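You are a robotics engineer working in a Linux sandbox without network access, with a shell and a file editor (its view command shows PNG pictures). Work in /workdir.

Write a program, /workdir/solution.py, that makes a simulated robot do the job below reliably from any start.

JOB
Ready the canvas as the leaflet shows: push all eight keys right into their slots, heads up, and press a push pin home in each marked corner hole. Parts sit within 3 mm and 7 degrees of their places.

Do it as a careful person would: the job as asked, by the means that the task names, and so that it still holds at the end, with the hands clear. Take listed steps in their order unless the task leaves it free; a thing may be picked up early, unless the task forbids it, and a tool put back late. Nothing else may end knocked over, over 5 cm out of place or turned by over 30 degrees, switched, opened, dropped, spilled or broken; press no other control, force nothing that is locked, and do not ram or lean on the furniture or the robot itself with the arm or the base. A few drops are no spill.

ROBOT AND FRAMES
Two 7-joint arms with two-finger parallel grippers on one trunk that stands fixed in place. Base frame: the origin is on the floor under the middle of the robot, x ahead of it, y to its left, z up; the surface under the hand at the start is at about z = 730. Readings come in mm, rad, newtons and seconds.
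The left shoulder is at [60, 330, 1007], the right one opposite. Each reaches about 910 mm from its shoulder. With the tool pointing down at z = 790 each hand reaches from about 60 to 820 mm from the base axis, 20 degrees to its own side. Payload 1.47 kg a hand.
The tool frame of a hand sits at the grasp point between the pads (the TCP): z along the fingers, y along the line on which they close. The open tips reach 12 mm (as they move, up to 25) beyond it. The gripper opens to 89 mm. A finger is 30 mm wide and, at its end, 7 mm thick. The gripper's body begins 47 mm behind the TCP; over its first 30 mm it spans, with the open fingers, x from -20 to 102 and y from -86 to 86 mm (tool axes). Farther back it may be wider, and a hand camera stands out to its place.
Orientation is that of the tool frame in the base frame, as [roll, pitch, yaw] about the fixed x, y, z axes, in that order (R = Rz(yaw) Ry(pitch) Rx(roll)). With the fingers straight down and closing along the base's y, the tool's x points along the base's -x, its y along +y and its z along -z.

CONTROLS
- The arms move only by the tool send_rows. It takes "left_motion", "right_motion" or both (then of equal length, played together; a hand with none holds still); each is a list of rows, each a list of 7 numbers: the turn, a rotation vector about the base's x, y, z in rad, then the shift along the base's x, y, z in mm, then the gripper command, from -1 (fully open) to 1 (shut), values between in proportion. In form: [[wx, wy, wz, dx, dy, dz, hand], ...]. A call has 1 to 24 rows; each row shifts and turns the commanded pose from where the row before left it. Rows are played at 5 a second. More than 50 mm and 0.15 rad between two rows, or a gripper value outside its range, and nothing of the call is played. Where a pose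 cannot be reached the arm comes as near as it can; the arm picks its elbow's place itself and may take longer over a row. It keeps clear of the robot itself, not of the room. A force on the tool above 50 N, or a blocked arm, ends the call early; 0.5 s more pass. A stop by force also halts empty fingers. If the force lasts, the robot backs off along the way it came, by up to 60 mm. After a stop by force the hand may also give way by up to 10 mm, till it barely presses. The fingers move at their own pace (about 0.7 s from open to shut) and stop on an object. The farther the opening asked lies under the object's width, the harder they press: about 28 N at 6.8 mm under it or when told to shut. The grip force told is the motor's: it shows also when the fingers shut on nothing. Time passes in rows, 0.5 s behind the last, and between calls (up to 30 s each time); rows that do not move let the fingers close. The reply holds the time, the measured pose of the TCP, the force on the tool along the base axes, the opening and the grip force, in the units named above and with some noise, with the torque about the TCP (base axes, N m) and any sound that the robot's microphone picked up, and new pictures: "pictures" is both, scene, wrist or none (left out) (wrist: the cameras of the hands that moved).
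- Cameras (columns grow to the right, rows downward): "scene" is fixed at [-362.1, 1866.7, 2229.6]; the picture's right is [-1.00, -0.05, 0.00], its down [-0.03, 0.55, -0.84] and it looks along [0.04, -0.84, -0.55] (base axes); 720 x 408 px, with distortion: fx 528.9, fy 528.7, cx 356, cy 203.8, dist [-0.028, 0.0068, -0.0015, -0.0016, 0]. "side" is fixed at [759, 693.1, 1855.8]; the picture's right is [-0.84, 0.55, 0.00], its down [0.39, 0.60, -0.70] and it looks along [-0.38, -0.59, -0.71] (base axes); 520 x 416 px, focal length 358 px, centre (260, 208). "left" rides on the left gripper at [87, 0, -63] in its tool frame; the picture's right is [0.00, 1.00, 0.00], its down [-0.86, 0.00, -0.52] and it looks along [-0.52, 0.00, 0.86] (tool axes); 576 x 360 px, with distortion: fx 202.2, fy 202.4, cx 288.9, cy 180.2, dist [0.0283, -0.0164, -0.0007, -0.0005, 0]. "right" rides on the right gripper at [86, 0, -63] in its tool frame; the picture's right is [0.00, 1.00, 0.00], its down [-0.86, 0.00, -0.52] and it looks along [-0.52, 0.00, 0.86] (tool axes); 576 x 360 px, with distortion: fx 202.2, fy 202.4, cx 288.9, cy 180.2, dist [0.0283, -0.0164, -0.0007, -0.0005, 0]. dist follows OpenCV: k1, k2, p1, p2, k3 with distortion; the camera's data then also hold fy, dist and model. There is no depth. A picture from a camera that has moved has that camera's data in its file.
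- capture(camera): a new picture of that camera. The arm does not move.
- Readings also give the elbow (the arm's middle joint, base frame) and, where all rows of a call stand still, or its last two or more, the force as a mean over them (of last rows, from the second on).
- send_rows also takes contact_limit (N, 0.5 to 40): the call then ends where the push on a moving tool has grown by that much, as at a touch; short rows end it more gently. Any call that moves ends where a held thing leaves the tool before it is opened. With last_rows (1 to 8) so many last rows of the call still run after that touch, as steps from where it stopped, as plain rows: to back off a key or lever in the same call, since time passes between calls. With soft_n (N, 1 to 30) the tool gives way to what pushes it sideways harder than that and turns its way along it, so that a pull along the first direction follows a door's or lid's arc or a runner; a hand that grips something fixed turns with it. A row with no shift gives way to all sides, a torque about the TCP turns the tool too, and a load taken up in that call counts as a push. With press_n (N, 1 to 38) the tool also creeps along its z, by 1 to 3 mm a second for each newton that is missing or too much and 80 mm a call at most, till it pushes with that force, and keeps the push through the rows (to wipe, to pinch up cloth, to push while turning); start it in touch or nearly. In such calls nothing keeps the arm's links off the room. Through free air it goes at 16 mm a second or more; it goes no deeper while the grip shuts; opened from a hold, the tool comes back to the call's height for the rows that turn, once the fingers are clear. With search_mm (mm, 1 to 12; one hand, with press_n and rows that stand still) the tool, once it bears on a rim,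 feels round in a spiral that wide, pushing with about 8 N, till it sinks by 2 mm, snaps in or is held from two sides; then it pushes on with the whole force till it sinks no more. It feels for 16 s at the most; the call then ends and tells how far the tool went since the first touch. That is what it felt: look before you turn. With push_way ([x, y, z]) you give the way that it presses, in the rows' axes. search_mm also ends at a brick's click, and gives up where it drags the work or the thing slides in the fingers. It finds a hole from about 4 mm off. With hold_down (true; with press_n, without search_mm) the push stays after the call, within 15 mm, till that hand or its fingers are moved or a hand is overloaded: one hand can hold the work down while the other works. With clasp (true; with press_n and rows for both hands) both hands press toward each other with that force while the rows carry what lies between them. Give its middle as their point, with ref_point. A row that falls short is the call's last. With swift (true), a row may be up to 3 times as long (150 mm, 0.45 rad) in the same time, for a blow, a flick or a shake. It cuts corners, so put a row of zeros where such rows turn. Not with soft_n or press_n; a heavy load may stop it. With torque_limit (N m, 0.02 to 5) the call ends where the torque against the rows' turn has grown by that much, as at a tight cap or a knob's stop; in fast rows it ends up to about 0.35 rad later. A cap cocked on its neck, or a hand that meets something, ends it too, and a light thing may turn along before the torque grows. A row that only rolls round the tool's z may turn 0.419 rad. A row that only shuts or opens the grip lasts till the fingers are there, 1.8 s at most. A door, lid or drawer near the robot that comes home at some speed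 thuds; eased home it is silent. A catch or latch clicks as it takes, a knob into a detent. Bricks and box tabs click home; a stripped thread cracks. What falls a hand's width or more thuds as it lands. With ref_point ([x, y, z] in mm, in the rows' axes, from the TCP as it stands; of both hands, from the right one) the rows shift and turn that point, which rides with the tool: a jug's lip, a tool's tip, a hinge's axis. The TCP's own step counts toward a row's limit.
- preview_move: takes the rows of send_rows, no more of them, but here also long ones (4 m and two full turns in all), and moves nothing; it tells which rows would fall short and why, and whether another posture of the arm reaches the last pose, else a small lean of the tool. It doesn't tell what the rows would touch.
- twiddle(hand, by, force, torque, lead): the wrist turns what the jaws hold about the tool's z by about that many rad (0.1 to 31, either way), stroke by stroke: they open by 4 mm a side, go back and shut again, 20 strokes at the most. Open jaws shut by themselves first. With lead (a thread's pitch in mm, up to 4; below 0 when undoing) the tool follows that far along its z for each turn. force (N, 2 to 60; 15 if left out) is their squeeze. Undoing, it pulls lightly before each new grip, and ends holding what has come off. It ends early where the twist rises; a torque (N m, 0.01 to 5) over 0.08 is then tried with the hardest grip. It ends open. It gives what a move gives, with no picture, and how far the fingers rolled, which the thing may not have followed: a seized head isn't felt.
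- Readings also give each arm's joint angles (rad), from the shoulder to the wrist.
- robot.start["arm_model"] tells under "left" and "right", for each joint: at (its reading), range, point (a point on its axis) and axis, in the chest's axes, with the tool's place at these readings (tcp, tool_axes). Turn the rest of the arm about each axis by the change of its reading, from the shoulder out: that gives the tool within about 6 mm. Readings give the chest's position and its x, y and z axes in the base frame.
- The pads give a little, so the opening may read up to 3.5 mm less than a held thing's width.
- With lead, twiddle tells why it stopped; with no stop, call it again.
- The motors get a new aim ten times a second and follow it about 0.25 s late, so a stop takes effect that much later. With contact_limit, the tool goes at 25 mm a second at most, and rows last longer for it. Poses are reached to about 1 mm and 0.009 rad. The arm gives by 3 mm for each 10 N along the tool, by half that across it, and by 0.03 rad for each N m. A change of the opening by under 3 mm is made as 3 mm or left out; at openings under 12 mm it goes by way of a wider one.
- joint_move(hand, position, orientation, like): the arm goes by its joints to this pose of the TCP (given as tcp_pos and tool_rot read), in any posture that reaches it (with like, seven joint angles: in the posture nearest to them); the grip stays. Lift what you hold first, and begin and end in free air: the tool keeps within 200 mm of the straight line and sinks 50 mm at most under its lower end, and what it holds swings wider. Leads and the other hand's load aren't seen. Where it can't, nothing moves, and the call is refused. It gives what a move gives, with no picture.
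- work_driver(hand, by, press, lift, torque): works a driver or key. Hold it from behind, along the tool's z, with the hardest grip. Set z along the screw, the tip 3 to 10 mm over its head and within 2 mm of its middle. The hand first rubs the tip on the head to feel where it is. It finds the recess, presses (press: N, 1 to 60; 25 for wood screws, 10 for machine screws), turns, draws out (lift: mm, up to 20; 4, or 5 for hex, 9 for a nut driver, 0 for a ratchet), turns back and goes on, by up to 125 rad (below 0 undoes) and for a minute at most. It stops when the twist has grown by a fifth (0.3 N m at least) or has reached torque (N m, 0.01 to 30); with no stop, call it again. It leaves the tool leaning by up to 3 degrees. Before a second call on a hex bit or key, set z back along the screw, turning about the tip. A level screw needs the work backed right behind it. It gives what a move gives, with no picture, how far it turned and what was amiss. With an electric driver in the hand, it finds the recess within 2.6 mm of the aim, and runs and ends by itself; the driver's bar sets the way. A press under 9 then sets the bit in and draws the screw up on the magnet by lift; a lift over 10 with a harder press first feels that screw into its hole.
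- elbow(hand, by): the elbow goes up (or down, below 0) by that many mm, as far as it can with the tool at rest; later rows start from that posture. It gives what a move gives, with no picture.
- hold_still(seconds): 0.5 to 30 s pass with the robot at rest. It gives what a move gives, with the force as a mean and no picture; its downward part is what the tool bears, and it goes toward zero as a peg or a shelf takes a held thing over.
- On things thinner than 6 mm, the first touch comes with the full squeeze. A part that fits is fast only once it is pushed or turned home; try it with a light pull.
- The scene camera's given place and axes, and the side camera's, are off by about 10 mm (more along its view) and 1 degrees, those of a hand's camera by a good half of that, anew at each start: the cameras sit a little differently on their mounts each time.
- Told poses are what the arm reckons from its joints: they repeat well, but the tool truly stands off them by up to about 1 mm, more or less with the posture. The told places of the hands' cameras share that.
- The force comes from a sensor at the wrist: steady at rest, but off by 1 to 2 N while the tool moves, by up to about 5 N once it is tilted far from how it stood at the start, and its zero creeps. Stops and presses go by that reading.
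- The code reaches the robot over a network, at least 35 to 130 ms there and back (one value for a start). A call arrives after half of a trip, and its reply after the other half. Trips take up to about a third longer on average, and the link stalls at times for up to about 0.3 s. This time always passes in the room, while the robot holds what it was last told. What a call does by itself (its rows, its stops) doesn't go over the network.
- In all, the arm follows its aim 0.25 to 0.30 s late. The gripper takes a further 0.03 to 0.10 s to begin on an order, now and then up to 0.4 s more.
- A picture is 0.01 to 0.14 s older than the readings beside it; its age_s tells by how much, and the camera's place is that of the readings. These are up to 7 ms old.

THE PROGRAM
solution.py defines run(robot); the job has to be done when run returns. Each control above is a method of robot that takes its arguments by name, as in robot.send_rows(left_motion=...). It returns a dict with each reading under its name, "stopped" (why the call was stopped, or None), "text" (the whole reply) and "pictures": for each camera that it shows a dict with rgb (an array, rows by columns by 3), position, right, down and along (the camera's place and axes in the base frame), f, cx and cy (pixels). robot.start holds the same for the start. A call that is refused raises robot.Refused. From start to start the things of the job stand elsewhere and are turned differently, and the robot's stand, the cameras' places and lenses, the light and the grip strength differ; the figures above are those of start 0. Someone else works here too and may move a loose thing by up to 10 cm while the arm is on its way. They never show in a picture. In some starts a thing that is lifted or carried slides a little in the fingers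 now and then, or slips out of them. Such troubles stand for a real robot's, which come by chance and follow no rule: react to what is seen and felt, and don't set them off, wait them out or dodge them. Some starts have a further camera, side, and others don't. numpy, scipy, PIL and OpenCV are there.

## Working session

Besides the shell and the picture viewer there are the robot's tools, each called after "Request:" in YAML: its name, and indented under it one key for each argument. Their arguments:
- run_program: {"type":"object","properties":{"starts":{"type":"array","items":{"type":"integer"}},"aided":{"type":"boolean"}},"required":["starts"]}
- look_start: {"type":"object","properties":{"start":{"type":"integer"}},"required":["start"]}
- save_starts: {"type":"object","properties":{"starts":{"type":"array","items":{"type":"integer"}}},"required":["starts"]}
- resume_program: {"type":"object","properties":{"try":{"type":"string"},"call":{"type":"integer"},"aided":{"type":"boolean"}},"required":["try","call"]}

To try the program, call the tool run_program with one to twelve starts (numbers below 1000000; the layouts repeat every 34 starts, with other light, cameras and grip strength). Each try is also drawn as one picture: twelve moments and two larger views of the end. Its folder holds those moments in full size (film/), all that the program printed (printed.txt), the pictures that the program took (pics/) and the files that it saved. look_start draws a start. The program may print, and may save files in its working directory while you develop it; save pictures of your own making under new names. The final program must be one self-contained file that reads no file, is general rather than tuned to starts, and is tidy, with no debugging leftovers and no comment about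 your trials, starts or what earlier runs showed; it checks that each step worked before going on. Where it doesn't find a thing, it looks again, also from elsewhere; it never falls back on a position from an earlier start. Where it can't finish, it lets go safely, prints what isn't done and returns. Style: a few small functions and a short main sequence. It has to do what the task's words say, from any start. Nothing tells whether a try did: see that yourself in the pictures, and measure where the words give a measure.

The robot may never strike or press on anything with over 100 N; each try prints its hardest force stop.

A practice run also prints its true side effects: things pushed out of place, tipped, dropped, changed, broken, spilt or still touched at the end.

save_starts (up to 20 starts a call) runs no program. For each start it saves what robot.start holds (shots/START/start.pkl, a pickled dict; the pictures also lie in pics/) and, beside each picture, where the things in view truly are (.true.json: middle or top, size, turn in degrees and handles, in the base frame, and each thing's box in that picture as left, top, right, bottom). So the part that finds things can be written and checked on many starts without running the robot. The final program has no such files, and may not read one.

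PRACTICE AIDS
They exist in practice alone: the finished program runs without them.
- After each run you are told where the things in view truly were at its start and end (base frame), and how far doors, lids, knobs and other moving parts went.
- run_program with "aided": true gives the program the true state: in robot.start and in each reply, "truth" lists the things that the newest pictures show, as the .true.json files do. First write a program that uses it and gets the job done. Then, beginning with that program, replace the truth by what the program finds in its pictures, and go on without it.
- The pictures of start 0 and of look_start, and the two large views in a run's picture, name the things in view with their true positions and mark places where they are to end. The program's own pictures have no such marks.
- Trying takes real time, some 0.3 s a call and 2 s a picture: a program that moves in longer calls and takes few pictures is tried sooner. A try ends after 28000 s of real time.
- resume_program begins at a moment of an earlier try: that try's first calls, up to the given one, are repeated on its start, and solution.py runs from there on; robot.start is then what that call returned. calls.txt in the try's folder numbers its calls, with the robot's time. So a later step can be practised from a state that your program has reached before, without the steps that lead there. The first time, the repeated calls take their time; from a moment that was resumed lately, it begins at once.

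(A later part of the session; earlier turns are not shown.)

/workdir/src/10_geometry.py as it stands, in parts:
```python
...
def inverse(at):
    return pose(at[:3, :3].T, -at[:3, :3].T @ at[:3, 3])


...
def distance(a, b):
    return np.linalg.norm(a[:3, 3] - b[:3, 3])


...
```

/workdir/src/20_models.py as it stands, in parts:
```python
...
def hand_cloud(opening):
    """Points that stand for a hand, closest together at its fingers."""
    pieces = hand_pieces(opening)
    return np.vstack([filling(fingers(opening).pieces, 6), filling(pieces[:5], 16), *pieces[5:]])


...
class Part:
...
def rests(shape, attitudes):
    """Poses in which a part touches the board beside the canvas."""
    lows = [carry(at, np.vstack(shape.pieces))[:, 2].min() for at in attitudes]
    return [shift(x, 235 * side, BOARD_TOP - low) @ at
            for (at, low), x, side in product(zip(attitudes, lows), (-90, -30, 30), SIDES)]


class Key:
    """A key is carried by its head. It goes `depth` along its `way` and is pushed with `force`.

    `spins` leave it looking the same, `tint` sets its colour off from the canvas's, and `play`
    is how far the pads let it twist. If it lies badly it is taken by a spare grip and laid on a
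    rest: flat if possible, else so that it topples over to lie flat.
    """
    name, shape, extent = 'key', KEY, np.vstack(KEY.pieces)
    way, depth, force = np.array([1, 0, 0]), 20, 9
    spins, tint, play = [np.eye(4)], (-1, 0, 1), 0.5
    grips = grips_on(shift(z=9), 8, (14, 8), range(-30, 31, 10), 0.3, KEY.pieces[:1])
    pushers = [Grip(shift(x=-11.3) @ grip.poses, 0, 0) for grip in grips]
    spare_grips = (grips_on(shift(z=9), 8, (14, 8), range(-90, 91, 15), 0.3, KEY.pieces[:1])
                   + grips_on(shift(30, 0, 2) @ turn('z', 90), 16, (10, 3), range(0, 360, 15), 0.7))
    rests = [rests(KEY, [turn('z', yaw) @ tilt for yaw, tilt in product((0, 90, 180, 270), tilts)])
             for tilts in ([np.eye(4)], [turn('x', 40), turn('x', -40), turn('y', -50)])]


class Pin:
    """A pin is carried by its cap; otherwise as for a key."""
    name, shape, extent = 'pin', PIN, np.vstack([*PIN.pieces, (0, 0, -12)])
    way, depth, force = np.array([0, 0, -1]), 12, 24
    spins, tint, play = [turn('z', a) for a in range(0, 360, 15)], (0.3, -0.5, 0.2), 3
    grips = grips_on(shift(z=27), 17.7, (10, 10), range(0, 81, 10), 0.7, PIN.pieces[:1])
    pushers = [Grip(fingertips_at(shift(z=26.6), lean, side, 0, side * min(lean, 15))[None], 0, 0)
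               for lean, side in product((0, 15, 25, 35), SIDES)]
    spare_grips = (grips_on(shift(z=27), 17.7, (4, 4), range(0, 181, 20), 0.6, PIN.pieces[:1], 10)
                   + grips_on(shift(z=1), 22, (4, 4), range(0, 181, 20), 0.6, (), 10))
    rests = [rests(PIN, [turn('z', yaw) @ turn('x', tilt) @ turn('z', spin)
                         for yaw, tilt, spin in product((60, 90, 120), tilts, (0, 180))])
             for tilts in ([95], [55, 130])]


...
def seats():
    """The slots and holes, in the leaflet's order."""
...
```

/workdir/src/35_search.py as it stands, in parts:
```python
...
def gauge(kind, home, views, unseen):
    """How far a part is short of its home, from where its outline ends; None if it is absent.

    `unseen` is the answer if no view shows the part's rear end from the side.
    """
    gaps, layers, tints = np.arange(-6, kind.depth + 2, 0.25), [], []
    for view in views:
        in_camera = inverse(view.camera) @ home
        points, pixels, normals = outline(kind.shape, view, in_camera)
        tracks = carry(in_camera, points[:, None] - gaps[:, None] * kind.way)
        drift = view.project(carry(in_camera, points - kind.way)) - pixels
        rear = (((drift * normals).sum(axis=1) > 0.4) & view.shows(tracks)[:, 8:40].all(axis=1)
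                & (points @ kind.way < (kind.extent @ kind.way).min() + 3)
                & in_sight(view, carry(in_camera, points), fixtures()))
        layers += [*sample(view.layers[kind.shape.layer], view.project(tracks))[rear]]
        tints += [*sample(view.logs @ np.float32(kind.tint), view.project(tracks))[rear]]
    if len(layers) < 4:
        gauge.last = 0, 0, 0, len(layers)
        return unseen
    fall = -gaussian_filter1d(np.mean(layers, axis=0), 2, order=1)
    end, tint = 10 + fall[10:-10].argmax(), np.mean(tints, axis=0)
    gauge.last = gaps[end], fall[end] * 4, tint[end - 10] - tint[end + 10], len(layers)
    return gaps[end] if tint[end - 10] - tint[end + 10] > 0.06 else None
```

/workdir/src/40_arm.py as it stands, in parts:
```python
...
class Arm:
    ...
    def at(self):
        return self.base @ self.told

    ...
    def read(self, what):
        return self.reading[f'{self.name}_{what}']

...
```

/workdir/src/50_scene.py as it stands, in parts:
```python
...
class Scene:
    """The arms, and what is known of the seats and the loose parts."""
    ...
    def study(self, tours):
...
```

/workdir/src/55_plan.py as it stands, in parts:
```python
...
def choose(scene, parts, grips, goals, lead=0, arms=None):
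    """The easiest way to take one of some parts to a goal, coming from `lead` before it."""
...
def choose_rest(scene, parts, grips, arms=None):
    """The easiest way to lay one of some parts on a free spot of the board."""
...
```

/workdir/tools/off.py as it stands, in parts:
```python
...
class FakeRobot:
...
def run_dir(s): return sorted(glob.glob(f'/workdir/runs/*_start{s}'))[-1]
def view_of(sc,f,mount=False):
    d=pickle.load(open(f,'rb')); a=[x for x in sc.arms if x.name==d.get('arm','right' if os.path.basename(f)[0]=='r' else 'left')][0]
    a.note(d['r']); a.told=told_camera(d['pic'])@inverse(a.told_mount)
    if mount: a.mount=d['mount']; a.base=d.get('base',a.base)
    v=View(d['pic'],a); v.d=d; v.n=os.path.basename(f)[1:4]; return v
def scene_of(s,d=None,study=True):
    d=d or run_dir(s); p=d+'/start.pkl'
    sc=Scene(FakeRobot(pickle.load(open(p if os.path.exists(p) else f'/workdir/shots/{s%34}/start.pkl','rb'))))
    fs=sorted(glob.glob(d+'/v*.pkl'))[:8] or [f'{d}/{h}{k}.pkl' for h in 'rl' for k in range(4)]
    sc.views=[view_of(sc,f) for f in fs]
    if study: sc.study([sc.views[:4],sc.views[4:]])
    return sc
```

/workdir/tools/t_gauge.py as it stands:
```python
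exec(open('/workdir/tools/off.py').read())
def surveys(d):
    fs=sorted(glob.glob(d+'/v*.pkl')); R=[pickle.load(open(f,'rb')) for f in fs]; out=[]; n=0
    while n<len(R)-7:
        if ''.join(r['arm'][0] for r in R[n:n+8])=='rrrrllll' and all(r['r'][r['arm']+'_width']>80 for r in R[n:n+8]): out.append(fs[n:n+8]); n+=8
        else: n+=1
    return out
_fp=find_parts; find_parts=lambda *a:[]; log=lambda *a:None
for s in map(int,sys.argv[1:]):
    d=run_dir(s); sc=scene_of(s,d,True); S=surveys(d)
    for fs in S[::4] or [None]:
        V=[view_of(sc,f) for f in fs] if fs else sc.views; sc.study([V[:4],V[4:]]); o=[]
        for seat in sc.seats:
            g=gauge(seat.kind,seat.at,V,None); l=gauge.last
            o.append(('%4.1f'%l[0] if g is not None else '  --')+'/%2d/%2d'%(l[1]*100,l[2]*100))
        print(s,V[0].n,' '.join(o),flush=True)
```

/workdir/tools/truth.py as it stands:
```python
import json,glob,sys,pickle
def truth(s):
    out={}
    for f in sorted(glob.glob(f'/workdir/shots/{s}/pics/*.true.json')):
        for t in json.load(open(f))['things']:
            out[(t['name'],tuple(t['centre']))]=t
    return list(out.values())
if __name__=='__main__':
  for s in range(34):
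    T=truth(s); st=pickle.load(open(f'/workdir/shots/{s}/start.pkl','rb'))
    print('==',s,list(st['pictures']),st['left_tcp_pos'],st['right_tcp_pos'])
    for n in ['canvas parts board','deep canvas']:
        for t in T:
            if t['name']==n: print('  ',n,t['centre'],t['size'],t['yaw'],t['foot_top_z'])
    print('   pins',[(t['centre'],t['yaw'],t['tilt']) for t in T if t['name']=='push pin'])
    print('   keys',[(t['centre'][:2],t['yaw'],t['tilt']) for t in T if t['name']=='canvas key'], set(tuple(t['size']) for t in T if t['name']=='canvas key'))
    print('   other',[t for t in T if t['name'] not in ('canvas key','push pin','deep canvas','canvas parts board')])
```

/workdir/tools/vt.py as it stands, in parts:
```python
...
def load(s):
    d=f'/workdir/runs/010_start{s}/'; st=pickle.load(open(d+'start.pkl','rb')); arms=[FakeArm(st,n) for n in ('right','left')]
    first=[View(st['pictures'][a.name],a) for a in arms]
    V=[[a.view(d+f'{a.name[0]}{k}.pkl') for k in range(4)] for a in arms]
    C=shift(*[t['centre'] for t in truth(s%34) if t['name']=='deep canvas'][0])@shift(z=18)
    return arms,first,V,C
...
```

```bash
cd /workdir && python3 - <<'EOF'
p='src/35_search.py'; s=open(p).read()
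s=s.replace("np.arange(-6, kind.depth + 2, 0.25)","np.arange(-8, kind.depth + 4, 0.25)").replace("[:, 8:40]","[:, 16:48]")
s=s.replace("10 + fall[10:-10]","16 + fall[16:-16]").replace("end - 10","end - 16").replace("end + 10","end + 16")
open(p,'w').write(s)
EOF
cat > /tmp/t.py <<'EOF'
src=open('/workdir/tools/t_gauge.py').read(); exec(src[:src.index('for s in map')])
W=[(-1,0,1),(-1.5,0,1),(-2,0,1.5),(-1,0,.5),(-1,0,0)]; P=[];A=[]
def take(sc,V,present,absent):
    for k,seat in enumerate(sc.seats[:8]):
        r=[]
        for w in W: Key.tint=w; gauge(Key,seat.at,V,None); r.append(gauge.last[2])
        if k in present: P.append(r)
        if k in absent: A.append(r)
for s,cases in ((102,((49,{0,1,2,3},{4,5,6,7}),(132,{0,1,2,3,6,7},{4,5}),(174,set(range(8)),()),(314,set(range(8)),()))),(109,((43,{0,1},range(2,8)),(120,{0,1,2,3},range(4,8)),(190,{0,1,2,3,4,7},{5,6}),(310,{0,1,2,3,4,7},{5,6})))):
    d=run_dir(s); sc=scene_of(s,d,True)
    for n,p,a in cases:
        V=[view_of(sc,f'{d}/v{k:03}.pkl') for k in range(n,n+8)]; sc.study([V[:4],V[4:]]); take(sc,V,p,a)
P,A=np.array(P),np.array(A); print(np.sort(P,0)[:4],'\n',np.sort(A,0)[-3:])
EOF
python3 /tmp/t.py
```

```text
[[0.04 0.32 0.38 0.27 0.43]
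 [0.05 0.33 0.38 0.28 0.44]
 [0.06 0.34 0.39 0.28 0.45]
 [0.06 0.35 0.4  0.29 0.47]] 
 [[0.01 0.08 0.08 0.07 0.15]
 [0.01 0.08 0.08 0.08 0.17]
 [0.01 0.1  0.1  0.1  0.21]]
```

```bash
cd /workdir && sed -i 's/\[np.eye(4)\], (-1, 0, 1), 0.5/[np.eye(4)], (-2, 0, 1.5), 0.5/; s/(0.3, -0.5, 0.2), 3/(0.6, -1, 0.4), 3/' src/20_models.py && sed -i 's/> 0.06 else None/> 0.21 else None/' src/35_search.py && python3 - <<'EOF'
import pickle,glob,numpy as np
for f in glob.glob('/workdir/view/layout*.pkl'):
    C,P=pickle.load(open(f,'rb')); pickle.dump((C,[(n,np.linalg.inv(C)@at) for n,at in P]),open(f.replace('layout','lay'),'wb'))
EOF
rm view/layout*.pkl; cat > tools/t_plan.py <<'EOF'
exec(open('/workdir/tools/off.py').read())
def layout_scene(L):
    sc=Scene(FakeRobot(pickle.load(open(f'/workdir/shots/{L}/start.pkl','rb'))))
    C,P=pickle.load(open(f'/workdir/view/lay{L}.pkl','rb'))
    sc.parts=[Part(Key if n=='key' else Pin,at) for n,at in P]
    sc.make_way=lambda arm=None:None
    for a in sc.arms: a.base=inverse(C); a.told=C@a.rest; a.reaches=lambda *s:True
    return sc,C
if sys.argv[1:]:
  print([len(g) for k in (Key,Pin) for g in (k.grips,k.spare_grips)],len(hand_cloud(22)),[len(g.poses) for g in Pin.grips+Key.grips][::2])
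  for L in map(int,sys.argv[1:]):
    sc,C=layout_scene(L); print('== layout',L,C[:3,3].round()); t=time.time()
    for seat in sc.seats:
        k=seat.kind
        for _ in range(2):
            parts=[p for p in sc.parts if p.kind is k]
            plan=choose(sc,parts,k.grips,[seat.at@s for s in k.spins],k.depth+4)
            if plan: sc.parts.remove(plan.part); seat.gap=0; break
            print('  RESTAGE',k.name,[(p.at[:3,3].round(),p.at[:3,2]) for p in parts])
            plan=choose_rest(sc,parts,k.spare_grips)
            if not plan: print('  NO PLAN'); break
            plan.part.at=plan.goal if k is Pin and abs(plan.goal[2,2])<.2 else min(k.rests[0],key=lambda r:distance(r,plan.goal))
    print('  %.1fs'%(time.time()-t))
EOF
python3 tools/t_plan.py 0 1 2 3 4 6 8 9 10 12 13 14 2>&1 | grep -v "PLAN .* key" | cut -c1-200
```

```text
[14, 68, 18, 36] 1484 [73, 73, 75, 75, 72, 61, 52, 50, 47, 12, 34, 51, 63, 51, 35, 16]
== layout 0 [630.  20. 777.]
    0 PLAN left pin 17.7 [-159.  -27.   20.] lean 20@142 camz 0.3 w 4 r 449 -> [ 82. 113.  41.] lean 20@165 camz 0.3 w 2 r 598
    0 PLAN left pin 17.7 [-193.   39.   -5.] lean 18@-28 camz -0.3 w -1 r 540 -> [-106.  117.   34.] lean 50@165 camz 0.8 w 12 r 318
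  RESTAGE pin [(array([-175.,  123.,  -25.]), array([-0.25, -0.96, -0.1 ])), (array([-226., -116.,  -36.]), array([ 0.52, -0.85, -0.08]))]
    0 PLAN left pin 22 [-177.  124.   -7.] lean 8@134 camz 0.1 w -82 r 401 -> [-91. 235.  -7.] lean 5@180 camz 0.1 w 9 r 464
    0 PLAN left pin 17.7 [-58. 235.  -6.] lean 25@0 camz -0.4 w 7 r 621 -> [  68. -101.   30.] lean 70@150 camz 0.9 w 4 r 540
  RESTAGE pin [(array([-226., -116.,  -36.]), array([ 0.52, -0.85, -0.08]))]
    0 PLAN right pin 22 [-228. -114.  -20.] lean 6@157 camz 0.1 w -97 r 401 -> [ -92. -235.   -8.] lean 5@180 camz 0.1 w -14 r 470
    0 PLAN right pin 17.7 [ -58. -235.   -6.] lean 25@0 camz -0.4 w -11 r 627 -> [-105. -123.   30.] lean 70@-150 camz 0.9 w 7 r 309
  2.8s
== layout 1 [580. 120. 776.]
    0 PLAN left pin 17.7 [-158.   30.   21.] lean 10@157 camz 0.2 w 5 r 364 -> [ 84. 113.  42.] lean 10@165 camz 0.2 w -6 r 572
    0 PLAN left pin 17.7 [-157.  -29.   22.] lean 10@149 camz 0.2 w 4 r 394 -> [-89. 113.  42.] lean 10@165 camz 0.2 w -3 r 403
    0 PLAN left pin 17.7 [-196.  102.   -8.] lean 27@64 camz -0.4 w 53 r 374 -> [  72. -103.   35.] lean 40@150 camz 0.6 w -3 r 511
    0 PLAN left pin 17.7 [-218.  -95.  -18.] lean 59@-174 camz 0.9 w 86 r 362 -> [-104. -117.   35.] lean 50@-165 camz -0.8 w -107 r 444
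  0.7s
== layout 2 [630. -30. 777.]
    0 PLAN left pin 17.7 [-159.   32.   21.] lean 20@149 camz 0.3 w 8 r 444 -> [ 82. 113.  41.] lean 20@165 camz 0.3 w 7 r 614
    0 PLAN left pin 17.7 [-156.  -28.   21.] lean 10@132 camz 0.2 w -4 r 527 -> [-89. 113.  42.] lean 10@150 camz 0.2 w -3 r 501
    0 PLAN right pin 17.7 [-187. -160.   -6.] lean 28@-20 camz -0.5 w -38 r 502 -> [  68. -117.   37.] lean 40@-165 camz 0.6 w -1 r 505
  RESTAGE pin [(array([-141.,  108.,  -25.]), array([ 0.77, -0.63, -0.04]))]
  NO PLAN
  7.1s
== layout 3 [630. -79. 776.]
    0 PLAN left pin 17.7 [-159.   33.   20.] lean 19@141 camz 0.3 w 4 r 476 -> [ 82. 115.  41.] lean 20@150 camz 0.3 w -7 r 633
    0 PLAN right pin 17.7 [-157.  -32.   22.] lean 9@-145 camz 0.2 w 5 r 429 -> [-89. 111.  42.] lean 10@-150 camz 0.2 w -8 r 562
    0 PLAN right pin 17.7 [-187. -141.   -5.] lean 27@-21 camz -0.5 w -42 r 493 -> [  68. -117.   38.] lean 40@-165 camz 0.6 w 4 r 492
  RESTAGE pin [(array([-194.,   82.,  -25.]), array([-0.55, -0.67, -0.51]))]
    0 PLAN left pin 22 [-199.   77.   -8.] lean 3@150 camz -0.0 w -89 r 485 -> [-91. 236.  -6.] lean 25@150 camz 0.4 w -13 r 408
    0 PLAN left pin 17.7 [-62. 219.  -6.] lean 25@-30 camz -0.4 w -8 r 646 -> [-101.  -97.   30.] lean 70@135 camz 0.9 w 3 r 472
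  1.0s
== layout 4 [580. -30. 777.]
    0 PLAN left pin 17.7 [-157.   32.   21.] lean 10@136 camz 0.2 w -1 r 450 -> [ 84. 113.  42.] lean 10@165 camz 0.2 w 8 r 613
    0 PLAN left pin 17.7 [-157.  -28.   21.] lean 9@136 camz 0.2 w 4 r 493 -> [-89. 113.  42.] lean 10@150 camz 0.2 w -0 r 457
    0 PLAN right pin 17.7 [-157.  -86.   21.] lean 9@-155 camz 0.2 w 0 r 383 -> [  84. -113.   42.] lean 10@-165 camz 0.2 w -2 r 592
    0 PLAN right pin 17.7 [-189.   99.   -8.] lean 8@15 camz -0.1 w -60 r 549 -> [-100. -120.   38.] lean 60@-150 camz 0.9 w 13 r 256
  0.6s
== layout 6 [530.  69. 777.]
    0 PLAN left pin 17.7 [-157.   32.   21.] lean 9@149 camz 0.2 w 5 r 349 -> [ 84. 113.  42.] lean 10@165 camz 0.2 w 0 r 533
  RESTAGE pin [(array([-191.,  -40.,  -25.]), array([-0.76, -0.39, -0.52])), (array([-149.,  127.,  -24.]), array([ 0.96, -0.29, -0.07])), (array([-192.,  -97.,  -26.]), array([-0.68,  0.53, -0.5 ]))]
    0 PLAN left pin 22 [-151.  130.   -8.] lean 8@123 camz 0.1 w 3 r 317 -> [-92. 235.  -8.] lean 5@180 camz 0.1 w 4 r 356
    0 PLAN left pin 17.7 [-58. 235.  -6.] lean 25@0 camz -0.4 w 3 r 517 -> [-107.  117.   30.] lean 70@165 camz 0.9 w 16 r 199
  RESTAGE pin [(array([-191.,  -40.,  -25.]), array([-0.76, -0.39, -0.52])), (array([-192.,  -97.,  -26.]), array([-0.68,  0.53, -0.5 ]))]
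    0 PLAN right pin 22 [-198.  -94.   -8.] lean 6@-127 camz -0.0 w 98 r 384 -> [ -91. -236.   -6.] lean 25@-150 camz 0.4 w 9 r 310
    0 PLAN right pin 17.7 [ -62. -219.   -6.] lean 25@30 camz -0.4 w 5 r 550 -> [  68. -123.   30.] lean 70@-150 camz 0.9 w 5 r 391
  RESTAGE pin [(array([-191.,  -40.,  -25.]), array([-0.76, -0.39, -0.52]))]
    0 PLAN left pin 22 [-197.  -44.   -8.] lean 3@-95 camz -0.0 w -102 r 418 -> [-91. 235.  -6.] lean 25@180 camz 0.4 w 5 r 275
    0 PLAN left pin 17.7 [-58. 235.  -6.] lean 25@0 camz -0.4 w 3 r 517 -> [-101.  -97.   30.] lean 70@135 camz 0.9 w -1 r 304
  3.5s
== layout 8 [631. 120. 777.]
    0 PLAN left pin 17.7 [-157.   33.   22.] lean 9@150 camz 0.2 w -6 r 410 -> [ 84. 113.  42.] lean 10@165 camz 0.2 w -7 r 620
    0 PLAN left pin 17.7 [-158.  -27.   21.] lean 9@151 camz 0.2 w -1 r 437 -> [-89. 113.  42.] lean 10@165 camz 0.2 w -4 r 451
  RESTAGE pin [(array([-193.,  -88.,  -25.]), array([-0.86, -0.02, -0.51])), (array([-229.,   50.,  -35.]), array([ 0.55,  0.83, -0.08]))]
    0 PLAN left pin 22 [-230.   50.  -19.] lean 6@-157 camz 0.1 w 86 r 359 -> [-90. 235.  -9.] lean 5@180 camz 0.1 w -3 r 458
    0 PLAN left pin 17.7 [-58. 235.  -6.] lean 25@0 camz -0.4 w -2 r 616 -> [  68. -101.   30.] lean 70@150 camz 0.9 w -6 r 493
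  RESTAGE pin [(array([-193.,  -88.,  -25.]), array([-0.86, -0.02, -0.51]))]
    0 PLAN right pin 22 [-198.  -91.   -8.] lean 8@-92 camz 0.0 w -35 r 493 -> [ -93. -234.   -7.] lean 25@150 camz -0.4 w 116 r 472
    0 PLAN right pin 17.7 [ -62. -251.   -6.] lean 25@-30 camz -0.4 w -43 r 618 -> [-105. -123.   30.] lean 70@-150 camz 0.9 w -8 r 358
  2.1s
== layout 9 [680. -81. 777.]
    0 PLAN left pin 17.7 [-160.  -25.   19.] lean 30@134 camz 0.5 w -3 r 511 -> [ 80. 116.  40.] lean 30@150 camz 0.5 w -9 r 639
    0 PLAN right pin 17.7 [-216.   32.  -17.] lean 56@-170 camz 0.8 w -45 r 337 -> [-104.  117.   34.] lean 50@165 camz -0.8 w 114 r 534
    0 PLAN right pin 17.7 [-237.  -98.  -17.] lean 46@133 camz 0.7 w -95 r 394 -> [  76. -131.   32.] lean 50@-120 camz -0.8 w -116 r 605
  RESTAGE pin [(array([-184.,   85.,  -24.]), array([ 0.09,  0.99, -0.13]))]
    0 PLAN left pin 17.7 [-181.  118.  -10.] lean 3@-84 camz 0.0 w 119 r 536 -> [-61. 252.  -9.] lean 5@-150 camz 0.1 w 47 r 567
    0 PLAN left pin 17.7 [-62. 251.  -6.] lean 25@30 camz -0.4 w 39 r 658 -> [-101.  -97.   30.] lean 70@135 camz 0.9 w -1 r 507
  1.2s
== layout 10 [580. 119. 776.]
    0 PLAN left pin 17.7 [-157.   86.   22.] lean 9@162 camz 0.2 w -1 r 347 -> [ 84. 113.  42.] lean 10@165 camz 0.2 w -6 r 572
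    0 PLAN left pin 17.7 [-157.   32.   22.] lean 9@147 camz 0.2 w -7 r 366 -> [-89. 113.  42.] lean 10@165 camz 0.2 w -2 r 403
    0 PLAN left pin 17.7 [-159.  -27.   20.] lean 19@153 camz 0.3 w 9 r 352 -> [  82. -109.   41.] lean 20@150 camz 0.3 w -2 r 599
    0 PLAN right pin 17.7 [-170. -135.   -6.] lean 42@-146 camz 0.7 w -11 r 311 -> [ -86. -133.   34.] lean 50@-90 camz -0.8 w -106 r 454
  0.6s
== layout 12 [630. 120. 776.]
    0 PLAN left pin 17.7 [-157.  -28.   22.] lean 10@146 camz 0.2 w 0 r 437 -> [ 84. 113.  42.] lean 10@165 camz 0.2 w -7 r 621
  RESTAGE pin [(array([-190., -125.,  -25.]), array([-0.84, -0.17, -0.52])), (array([-166.,  121.,  -24.]), array([-0.71, -0.7 , -0.11])), (array([-216.,   49.,  -36.]), array([ 0.35,  0.93, -0.05]))]
    0 PLAN left pin 22 [-157.  127.   -7.] lean 9@-20 camz 0.1 w -122 r 458 -> [-101.  235.   -8.] lean 5@180 camz 0.1 w -3 r 448
    0 PLAN left pin 17.7 [-58. 235.  -6.] lean 25@0 camz -0.4 w -2 r 617 -> [-107.  117.   30.] lean 70@165 camz 0.9 w -7 r 267
  RESTAGE pin [(array([-190., -125.,  -25.]), array([-0.84, -0.17, -0.52])), (array([-216.,   49.,  -36.]), array([ 0.35,  0.93, -0.05]))]
    0 PLAN left pin 22 [-218.   57.  -16.] lean 15@-173 camz 0.1 w 100 r 329 -> [-83. 235.  -4.] lean 5@180 camz 0.1 w -3 r 466
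    0 PLAN left pin 17.7 [-58. 235.  -6.] lean 25@0 camz -0.4 w -2 r 617 -> [  68. -101.   30.] lean 70@150 camz 0.9 w -6 r 493
  RESTAGE pin [(array([-190., -125.,  -25.]), array([-0.84, -0.17, -0.52]))]
    0 PLAN right pin 22 [-194. -128.   -8.] lean 8@-86 camz 0.0 w -21 r 476 -> [ -93. -234.   -7.] lean 25@150 camz -0.4 w 115 r 471
    0 PLAN right pin 17.7 [ -62. -251.   -6.] lean 25@-30 camz -0.4 w -44 r 616 -> [-105. -123.   30.] lean 70@-150 camz 0.9 w -8 r 357
  4.2s
== layout 13 [480. 121. 777.]
    0 PLAN left pin 17.7 [-157.   31.   21.] lean 10@153 camz 0.2 w 6 r 278 -> [ 84. 113.  42.] lean 10@165 camz 0.2 w -5 r 474
    0 PLAN left pin 17.7 [-156.  -29.   21.] lean 10@138 camz 0.2 w 3 r 316 -> [-89. 113.  42.] lean 10@165 camz 0.2 w 1 r 307
    0 PLAN left pin 17.7 [-225.  148.  -18.] lean 14@112 camz -0.2 w 94 r 173 -> [  67. -107.   31.] lean 80@165 camz 1.0 w 30 r 389
  RESTAGE pin [(array([-213.,  -81.,  -19.]), array([-0.01,  0.  , -1.  ]))]
    0 PLAN right pin 22 [-230.  -87.  -11.] lean 40@-160 camz -0.6 w 117 r 317 -> [ -96. -238.   -6.] lean 45@-150 camz 0.7 w -6 r 222
    0 PLAN left pin 17.7 [ -59. -217.   -7.] lean 45@30 camz 0.7 w -117 r 617 -> [-108. -112.   34.] lean 50@180 camz -0.8 w -111 r 346
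  0.9s
== layout 14 [629.  70. 775.]
    0 PLAN left pin 17.7 [-157.   32.   22.] lean 9@144 camz 0.2 w -5 r 434 -> [ 84. 113.  42.] lean 10@165 camz 0.2 w -2 r 629
    0 PLAN left pin 17.7 [-157.  -28.   21.] lean 9@142 camz 0.2 w -4 r 467 -> [-89. 113.  42.] lean 10@165 camz 0.2 w 2 r 462
    0 PLAN left pin 17.7 [-224.  112.  -16.] lean 16@-110 camz -0.2 w -48 r 386 -> [  66. -117.   29.] lean 80@-165 camz 1.0 w 63 r 617
  RESTAGE pin [(array([-193.,  -82.,  -25.]), array([ 0.42, -0.9 , -0.11]))]
    0 PLAN right pin 22 [-199.  -71.   -6.] lean 5@151 camz 0.1 w -109 r 489 -> [-101. -241.   -6.] lean 5@-150 camz 0.1 w 12 r 474
    0 PLAN right pin 17.7 [ -62. -219.   -6.] lean 25@30 camz -0.4 w 9 r 642 -> [-105. -123.   30.] lean 70@-150 camz 0.9 w -1 r 330
  1.8s
```

```bash
cd /workdir; ls; ls src tools; wc -l src/*; cat tools/build.sh; cat src/10_geometry.py src/20_models.py
```

```text
pics
runs
shots
solution.py
src
src_v1
start0
tools
view
src:
10_geometry.py
20_models.py
30_vision.py
35_search.py
40_arm.py
50_scene.py
55_plan.py
60_work.py
70_main.py

tools:
base.py
build.sh
dbg.py
dev0.py
exp1.py
exp2.py
exp3.py
fitfinger.py
fitpin.py
fitshape.py
geo.py
leaf.py
m1.py
m2.py
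m3.py
m4.py
off.py
show.py
t_cal.py
t_cal2.py
t_can.py
t_fing.py
t_gauge.py
t_grips.py
t_layer.py
t_mask.py
t_parts.py
t_pin.py
t_plan.py
t_study.py
truth.py
vt.py
z.py
   97 src/10_geometry.py
  181 src/20_models.py
  192 src/30_vision.py
   89 src/35_search.py
  169 src/40_arm.py
   87 src/50_scene.py
   69 src/55_plan.py
  172 src/60_work.py
   21 src/70_main.py
 1077 total
cd /workdir; cat src/[1-6]*.py tools/dbg.py ${1:-src/70_main.py} > solution.py; cd /tmp && python3 -c "exec(open('/workdir/solution.py').read())"
"""Key a stretched canvas and pin its corners, as its leaflet shows.

Things are located by fitting models of them to the edges in the hand cameras' pictures.
Lengths are in mm. Poses are 4 x 4 matrices in the canvas's frame, which has its origin in
the middle of the stretcher's top, y along the long bars and z up.
"""
from collections import namedtuple
from contextlib import suppress
from functools import cache
from itertools import product

import cv2
import numpy as np
from scipy.ndimage import gaussian_filter, gaussian_filter1d
from scipy.spatial import ConvexHull
from scipy.spatial.transform import Rotation

SIDES = (1, -1)


# ---------------------------------------------------------------- poses

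def pose(rotation=np.eye(3), position=(0, 0, 0)):
    matrix = np.eye(4)
    matrix[:3, :3], matrix[:3, 3] = rotation, position
    return matrix


def shift(x=0.0, y=0.0, z=0.0):
    return pose(position=(x, y, z))


def turn(axis, degrees):
    return nudge(np.r_[np.radians(degrees) * np.eye(3)['xyz'.index(axis)], 0, 0, 0])


def nudge(change):
    """The pose given by a rotation vector and a shift."""
    return pose(cv2.Rodrigues(np.array(change[:3], float))[0], change[3:])


def inverse(at):
    return pose(at[:3, :3].T, -at[:3, :3].T @ at[:3, 3])


def carry(at, points):
    return np.asarray(points, float) @ at[:3, :3].T + at[:3, 3]


def distance(a, b):
    return np.linalg.norm(a[:3, 3] - b[:3, 3])


def heading(direction):
    return np.degrees(np.arctan2(direction[..., 1], direction[..., 0]))


def wrap(degrees):
    return (degrees + 180) % 360 - 180


def box(xs, ys, zs):
    return np.array(list(product(xs, ys, zs)), float)


def lathe(*rings):
    """Corners of a convex solid of revolution, from (radius, height) pairs."""
    around = np.arange(24) * np.pi / 12
    return np.array([(r * np.cos(a), r * np.sin(a), z) for r, z in rings for a in around])


def filling(pieces, spacing):
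    """Points spread evenly through some convex pieces."""
    clouds = []
    for piece in pieces:
        grid = box(*(np.linspace(low, high, int((high - low) / spacing) + 2)
                     for low, high in zip(piece.min(axis=0), piece.max(axis=0))))
        planes = ConvexHull(piece).equations
        clouds.append(grid[(grid @ planes[:, :3].T + planes[:, 3]).max(axis=1) < 0.5])
    return np.vstack(clouds)


def solid(corners, at=np.eye(4)):
    """The box round some corners, as its pose and half sizes."""
    low, high = corners.min(axis=0), corners.max(axis=0)
    return at @ shift(*(low + high) / 2), (high - low) / 2


def clearance(clouds, solids):
    """For each cloud of points, how far it stays from the solids; below 0 it cuts one."""
    points = np.float32(clouds).reshape(-1, 3).T
    gaps = np.full(points.shape[1], np.inf, np.float32)
    for at, half in solids:
        to_box = np.float32(inverse(at))
        beyond = abs(to_box[:3, :3] @ points + to_box[:3, 3:]) - np.float32(half)[:, None]
        np.minimum(gaps, beyond.max(axis=0), out=gaps)
    return gaps.reshape(clouds.shape[:-1]).min(axis=-1)


# ---------------------------------------------------------------- shapes

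class Shape:
    """Convex pieces, the picture layer that shows their outline, and how they may lie."""

    def __init__(self, pieces, layer, attitudes=()):
        self.pieces, self.layer, self.attitudes = pieces, layer, np.array(attitudes)
        self.core = filling(pieces, 6) if attitudes else None

    def solids(self, at):
        return [solid(piece, at) for piece in self.pieces]


BOARD_TOP, TABLE_TOP, TRAVEL_HEIGHT = -36, -47, 45
TABLE_HEIGHT = 730
WIDE_OPEN = 89
VOXEL = 3
SPACE = np.mgrid[-260:150:VOXEL, -390:390:VOXEL, TABLE_TOP - 4:36:VOXEL].transpose(1, 2, 3, 0)

# A key's origin is under the middle of its head, x along the blade; a pin's is under its flange.
CANVAS = Shape([box((71.5 * s, 92.4 * s), (-118, 118), [0]) for s in SIDES]
               + [box((-92.4, 92.4), (97 * s, 118 * s), [0]) for s in SIDES], 'wood')
KEY = Shape([np.vstack([box((-4, 44.4), (-8, 8), (0, 4)), box([59], (-6, 6), (0, 4)),
                        box([62], (-4, 4), (1.3, 2.7))]),
             box((-4, 4), (-8, 8), (0, 14.2))], 'dark',
            [turn('z', yaw) @ turn('y', pitch) @ turn('x', roll) for yaw, pitch, roll
             in product(range(0, 360, 10), (-20, 0, 20), range(0, 360, 90))])
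PIN = Shape([lathe((11, 0), (11, 2.2), (7.8, 5.3)), lathe((6.4, 2.2), (5.8, 25.7)),
             lathe((5.8, 23.3), (8.9, 25.7), (8.9, 28.1))], 'red',
            [np.eye(4), turn('x', 180)]
            + [turn('z', yaw) @ turn('y', tilt) @ turn('z', -yaw)
               for yaw, tilt in product(range(0, 360, 15), (45, 70, 95, 120))])


def finger_length(width):
    """How far the fingertips reach beyond the TCP at an opening."""
    return np.sqrt(55 ** 2 - (width / 2 - 8.5) ** 2) - 30


def fingers(width):
    """Pad, plate and rib of both fingers, in the tool frame."""
    pieces = [box((-14.3, 13.3), (0, 3), (-1, -33)), box((-16.4, 15.4), (0.9, 7.3), (-1.5, -34)),
              box((-8.8, 7.8), (0.9, 13.9), (-11, -38))]
    return Shape([(piece + (0, width / 2, finger_length(width))) * (1, s, 1)
                  for piece in pieces for s in SIDES], 'dark')


def fixtures():
    """The solids that stay put: table, board, stretcher, its stops, pin holders and leaflet."""
    low = TABLE_TOP - 60
    pieces = [box((-500, 500), (-600, 600), (low, TABLE_TOP)),
              box((-195, 135), (-330, 330), (low, BOARD_TOP)),
              box((-100, 100), (-125, 125), (low, BOARD_TOP + 4))]
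    for s in SIDES:
        pieces += [box((71.5 * s, 101.5 * s), (-127, 127), (low, 0)),
                   box((-101.5, 101.5), (97 * s, 127 * s), (low, 0))]
        pieces += [box((70 * t, 115 * t), (95 * s, 140 * s), (low, BOARD_TOP + 14)) for t in SIDES]
        pieces += [box((-168, -142), (y * s - 13, y * s + 13), (low, BOARD_TOP + 16))
                   for y in (30, 85)]
    leaflet = solid(box((0, 60), (-300, 300), (0, 330)), shift(135, 0, TABLE_TOP) @ turn('y', 36))
    return [*map(solid, pieces), leaflet]


def hand_pieces(width):
    """The fingers' links, the gripper's body, the camera with its stalk, and the wrist."""
    tip, gap = finger_length(width), width / 2
    links = np.vstack([box((-20, 20), (gap - 3, gap + 24), [tip - 31]),
                       box((-20, 20), (gap / 2 - 2, gap + 50), [tip - 65])])
    return [links, links * (1, -1, 1), box((-22, 22), (-gap - 50, gap + 50), (-45, -80)),
            box((-40, 40), (-66, 66), (-80, -140)), box((66, 106), (-22, 22), (-43, -160)),
            lathe((52, -140), (52, -190)), lathe((85, -190), (85, -290))]


@cache
def hand_cloud(opening):
    """Points that stand for a hand, closest together at its fingers."""
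    pieces = hand_pieces(opening)
    return np.vstack([filling(fingers(opening).pieces, 6), filling(pieces[:5], 16), *pieces[5:]])


# ---------------------------------------------------------------- parts and seats

# A grip lists poses of the tool in the part's frame, all turned alike, the best first.
Grip = namedtuple('Grip', 'poses width opening')


class Part:
    def __init__(self, kind, at):
        self.kind, self.at = kind, at


class Seat:
    """A slot or hole; `gap` is how far the part in it is short of home, None while it is empty."""

    def __init__(self, name, kind, at):
        self.name, self.kind, self.at, self.gap, self.failures = name, kind, at, None, 0

    @property
    def done(self):
        return self.gap is not None and self.gap < 2


def fingertips_at(frame, lean, side, width, across=0.0, beyond=0.0):
    """A tool that closes along a frame's x and leans about it, its tips at or beyond the origin."""
    return (frame @ turn('x', lean) @ turn('z', 90 * side) @ turn('x', 180)
            @ shift(across, 0, beyond - finger_length(width)))


def grips_on(frame, width, size, leans, least_cover, keep_off=(), room=14):
    """Grips whose pads cover enough of a face in a frame, and keep off other pieces of the part."""
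    face = carry(frame, box([0], *(np.linspace(-side / 2, side / 2, 7) for side in size)))
    grips, cloud = [], filling(fingers(width).pieces, 4)
    for lean, side in product(leans, SIDES):
        poses = np.array([fingertips_at(frame, lean, side, width, across, beyond)
                          for across, beyond in product(np.arange(-12, 13, 2), range(11))])
        x, _, z = np.transpose([carry(inverse(at), face) for at in poses], (2, 0, 1))
        inside = np.minimum(13.8 - abs(x), finger_length(width) - 1 - z)
        cover = (0.5 + np.tanh(inside / 2) / 2).mean(axis=1)
        cover *= clearance(np.array([carry(at, cloud) for at in poses]), map(solid, keep_off)) > 1.2
        order = [k for k in np.argsort(-cover) if cover[k] > least_cover]
        if order:
            grips.append(Grip(poses[order], width, width + room))
    return grips


def rests(shape, attitudes):
    """Poses in which a part touches the board beside the canvas."""
    lows = [carry(at, np.vstack(shape.pieces))[:, 2].min() for at in attitudes]
    return [shift(x, 235 * side, BOARD_TOP - low) @ at
            for (at, low), x, side in product(zip(attitudes, lows), (-90, -30, 30), SIDES)]


class Key:
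    """A key is carried by its head. It goes `depth` along its `way` and is pushed with `force`.

    `spins` leave it looking the same, `tint` sets its colour off from the canvas's, and `play`
    is how far the pads let it twist. If it lies badly it is taken by a spare grip and laid on a
    rest: flat if possible, else so that it topples over to lie flat.
    """
    name, shape, extent = 'key', KEY, np.vstack(KEY.pieces)
    way, depth, force = np.array([1, 0, 0]), 20, 9
    spins, tint, play = [np.eye(4)], (-2, 0, 1.5), 0.5
    grips = grips_on(shift(z=9), 8, (14, 8), range(-30, 31, 10), 0.3, KEY.pieces[:1])
    pushers = [Grip(shift(x=-11.3) @ grip.poses, 0, 0) for grip in grips]
    spare_grips = (grips_on(shift(z=9), 8, (14, 8), range(-90, 91, 15), 0.3, KEY.pieces[:1])
                   + grips_on(shift(30, 0, 2) @ turn('z', 90), 16, (10, 3), range(0, 360, 15), 0.7))
    rests = [rests(KEY, [turn('z', yaw) @ tilt for yaw, tilt in product((0, 90, 180, 270), tilts)])
             for tilts in ([np.eye(4)], [turn('x', 40), turn('x', -40), turn('y', -50)])]


class Pin:
    """A pin is carried by its cap; otherwise as for a key."""
    name, shape, extent = 'pin', PIN, np.vstack([*PIN.pieces, (0, 0, -12)])
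    way, depth, force = np.array([0, 0, -1]), 12, 24
    spins, tint, play = [turn('z', a) for a in range(0, 360, 15)], (0.6, -1, 0.4), 3
    grips = grips_on(shift(z=27), 17.7, (10, 10), range(0, 81, 10), 0.7, PIN.pieces[:1])
    pushers = [Grip(fingertips_at(shift(z=26.6), lean, side, 0, side * min(lean, 15))[None], 0, 0)
               for lean, side in product((0, 15, 25, 35), SIDES)]
    spare_grips = (grips_on(shift(z=27), 17.7, (4, 4), range(0, 181, 20), 0.6, PIN.pieces[:1], 10)
                   + grips_on(shift(z=1), 22, (4, 4), range(0, 181, 20), 0.6, (), 10))
    rests = [rests(PIN, [turn('z', yaw) @ turn('x', tilt) @ turn('z', spin)
                         for yaw, tilt, spin in product((60, 90, 120), tilts, (0, 180))])
             for tilts in ([95], [55, 130])]


def backed(kind, at, by):
    """A part's pose, drawn back against its way."""
    return at @ shift(*-by * kind.way)


def seats():
    """The slots and holes, in the leaflet's order."""
    corners = [(x, y, f'{ahead} {side}') for (y, side), (x, ahead)
               in product(zip(SIDES, ('left', 'right')), zip(SIDES, ('far', 'near')))]
    return ([Seat(f'lower {name} slot', Key, shift(29.5 * x, 84 * y, -20.8) @ turn('z', 90 - 90 * x))
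             for x, y, name in corners]
            + [Seat(f'upper {name} slot', Key, shift(58.5 * x, 55 * y, -14) @ turn('z', 90 * y))
               for x, y, name in corners]
            + [Seat(f'{name} hole', Pin, shift(86.5 * x, 112 * y, 0)) for x, y, name in corners])
```

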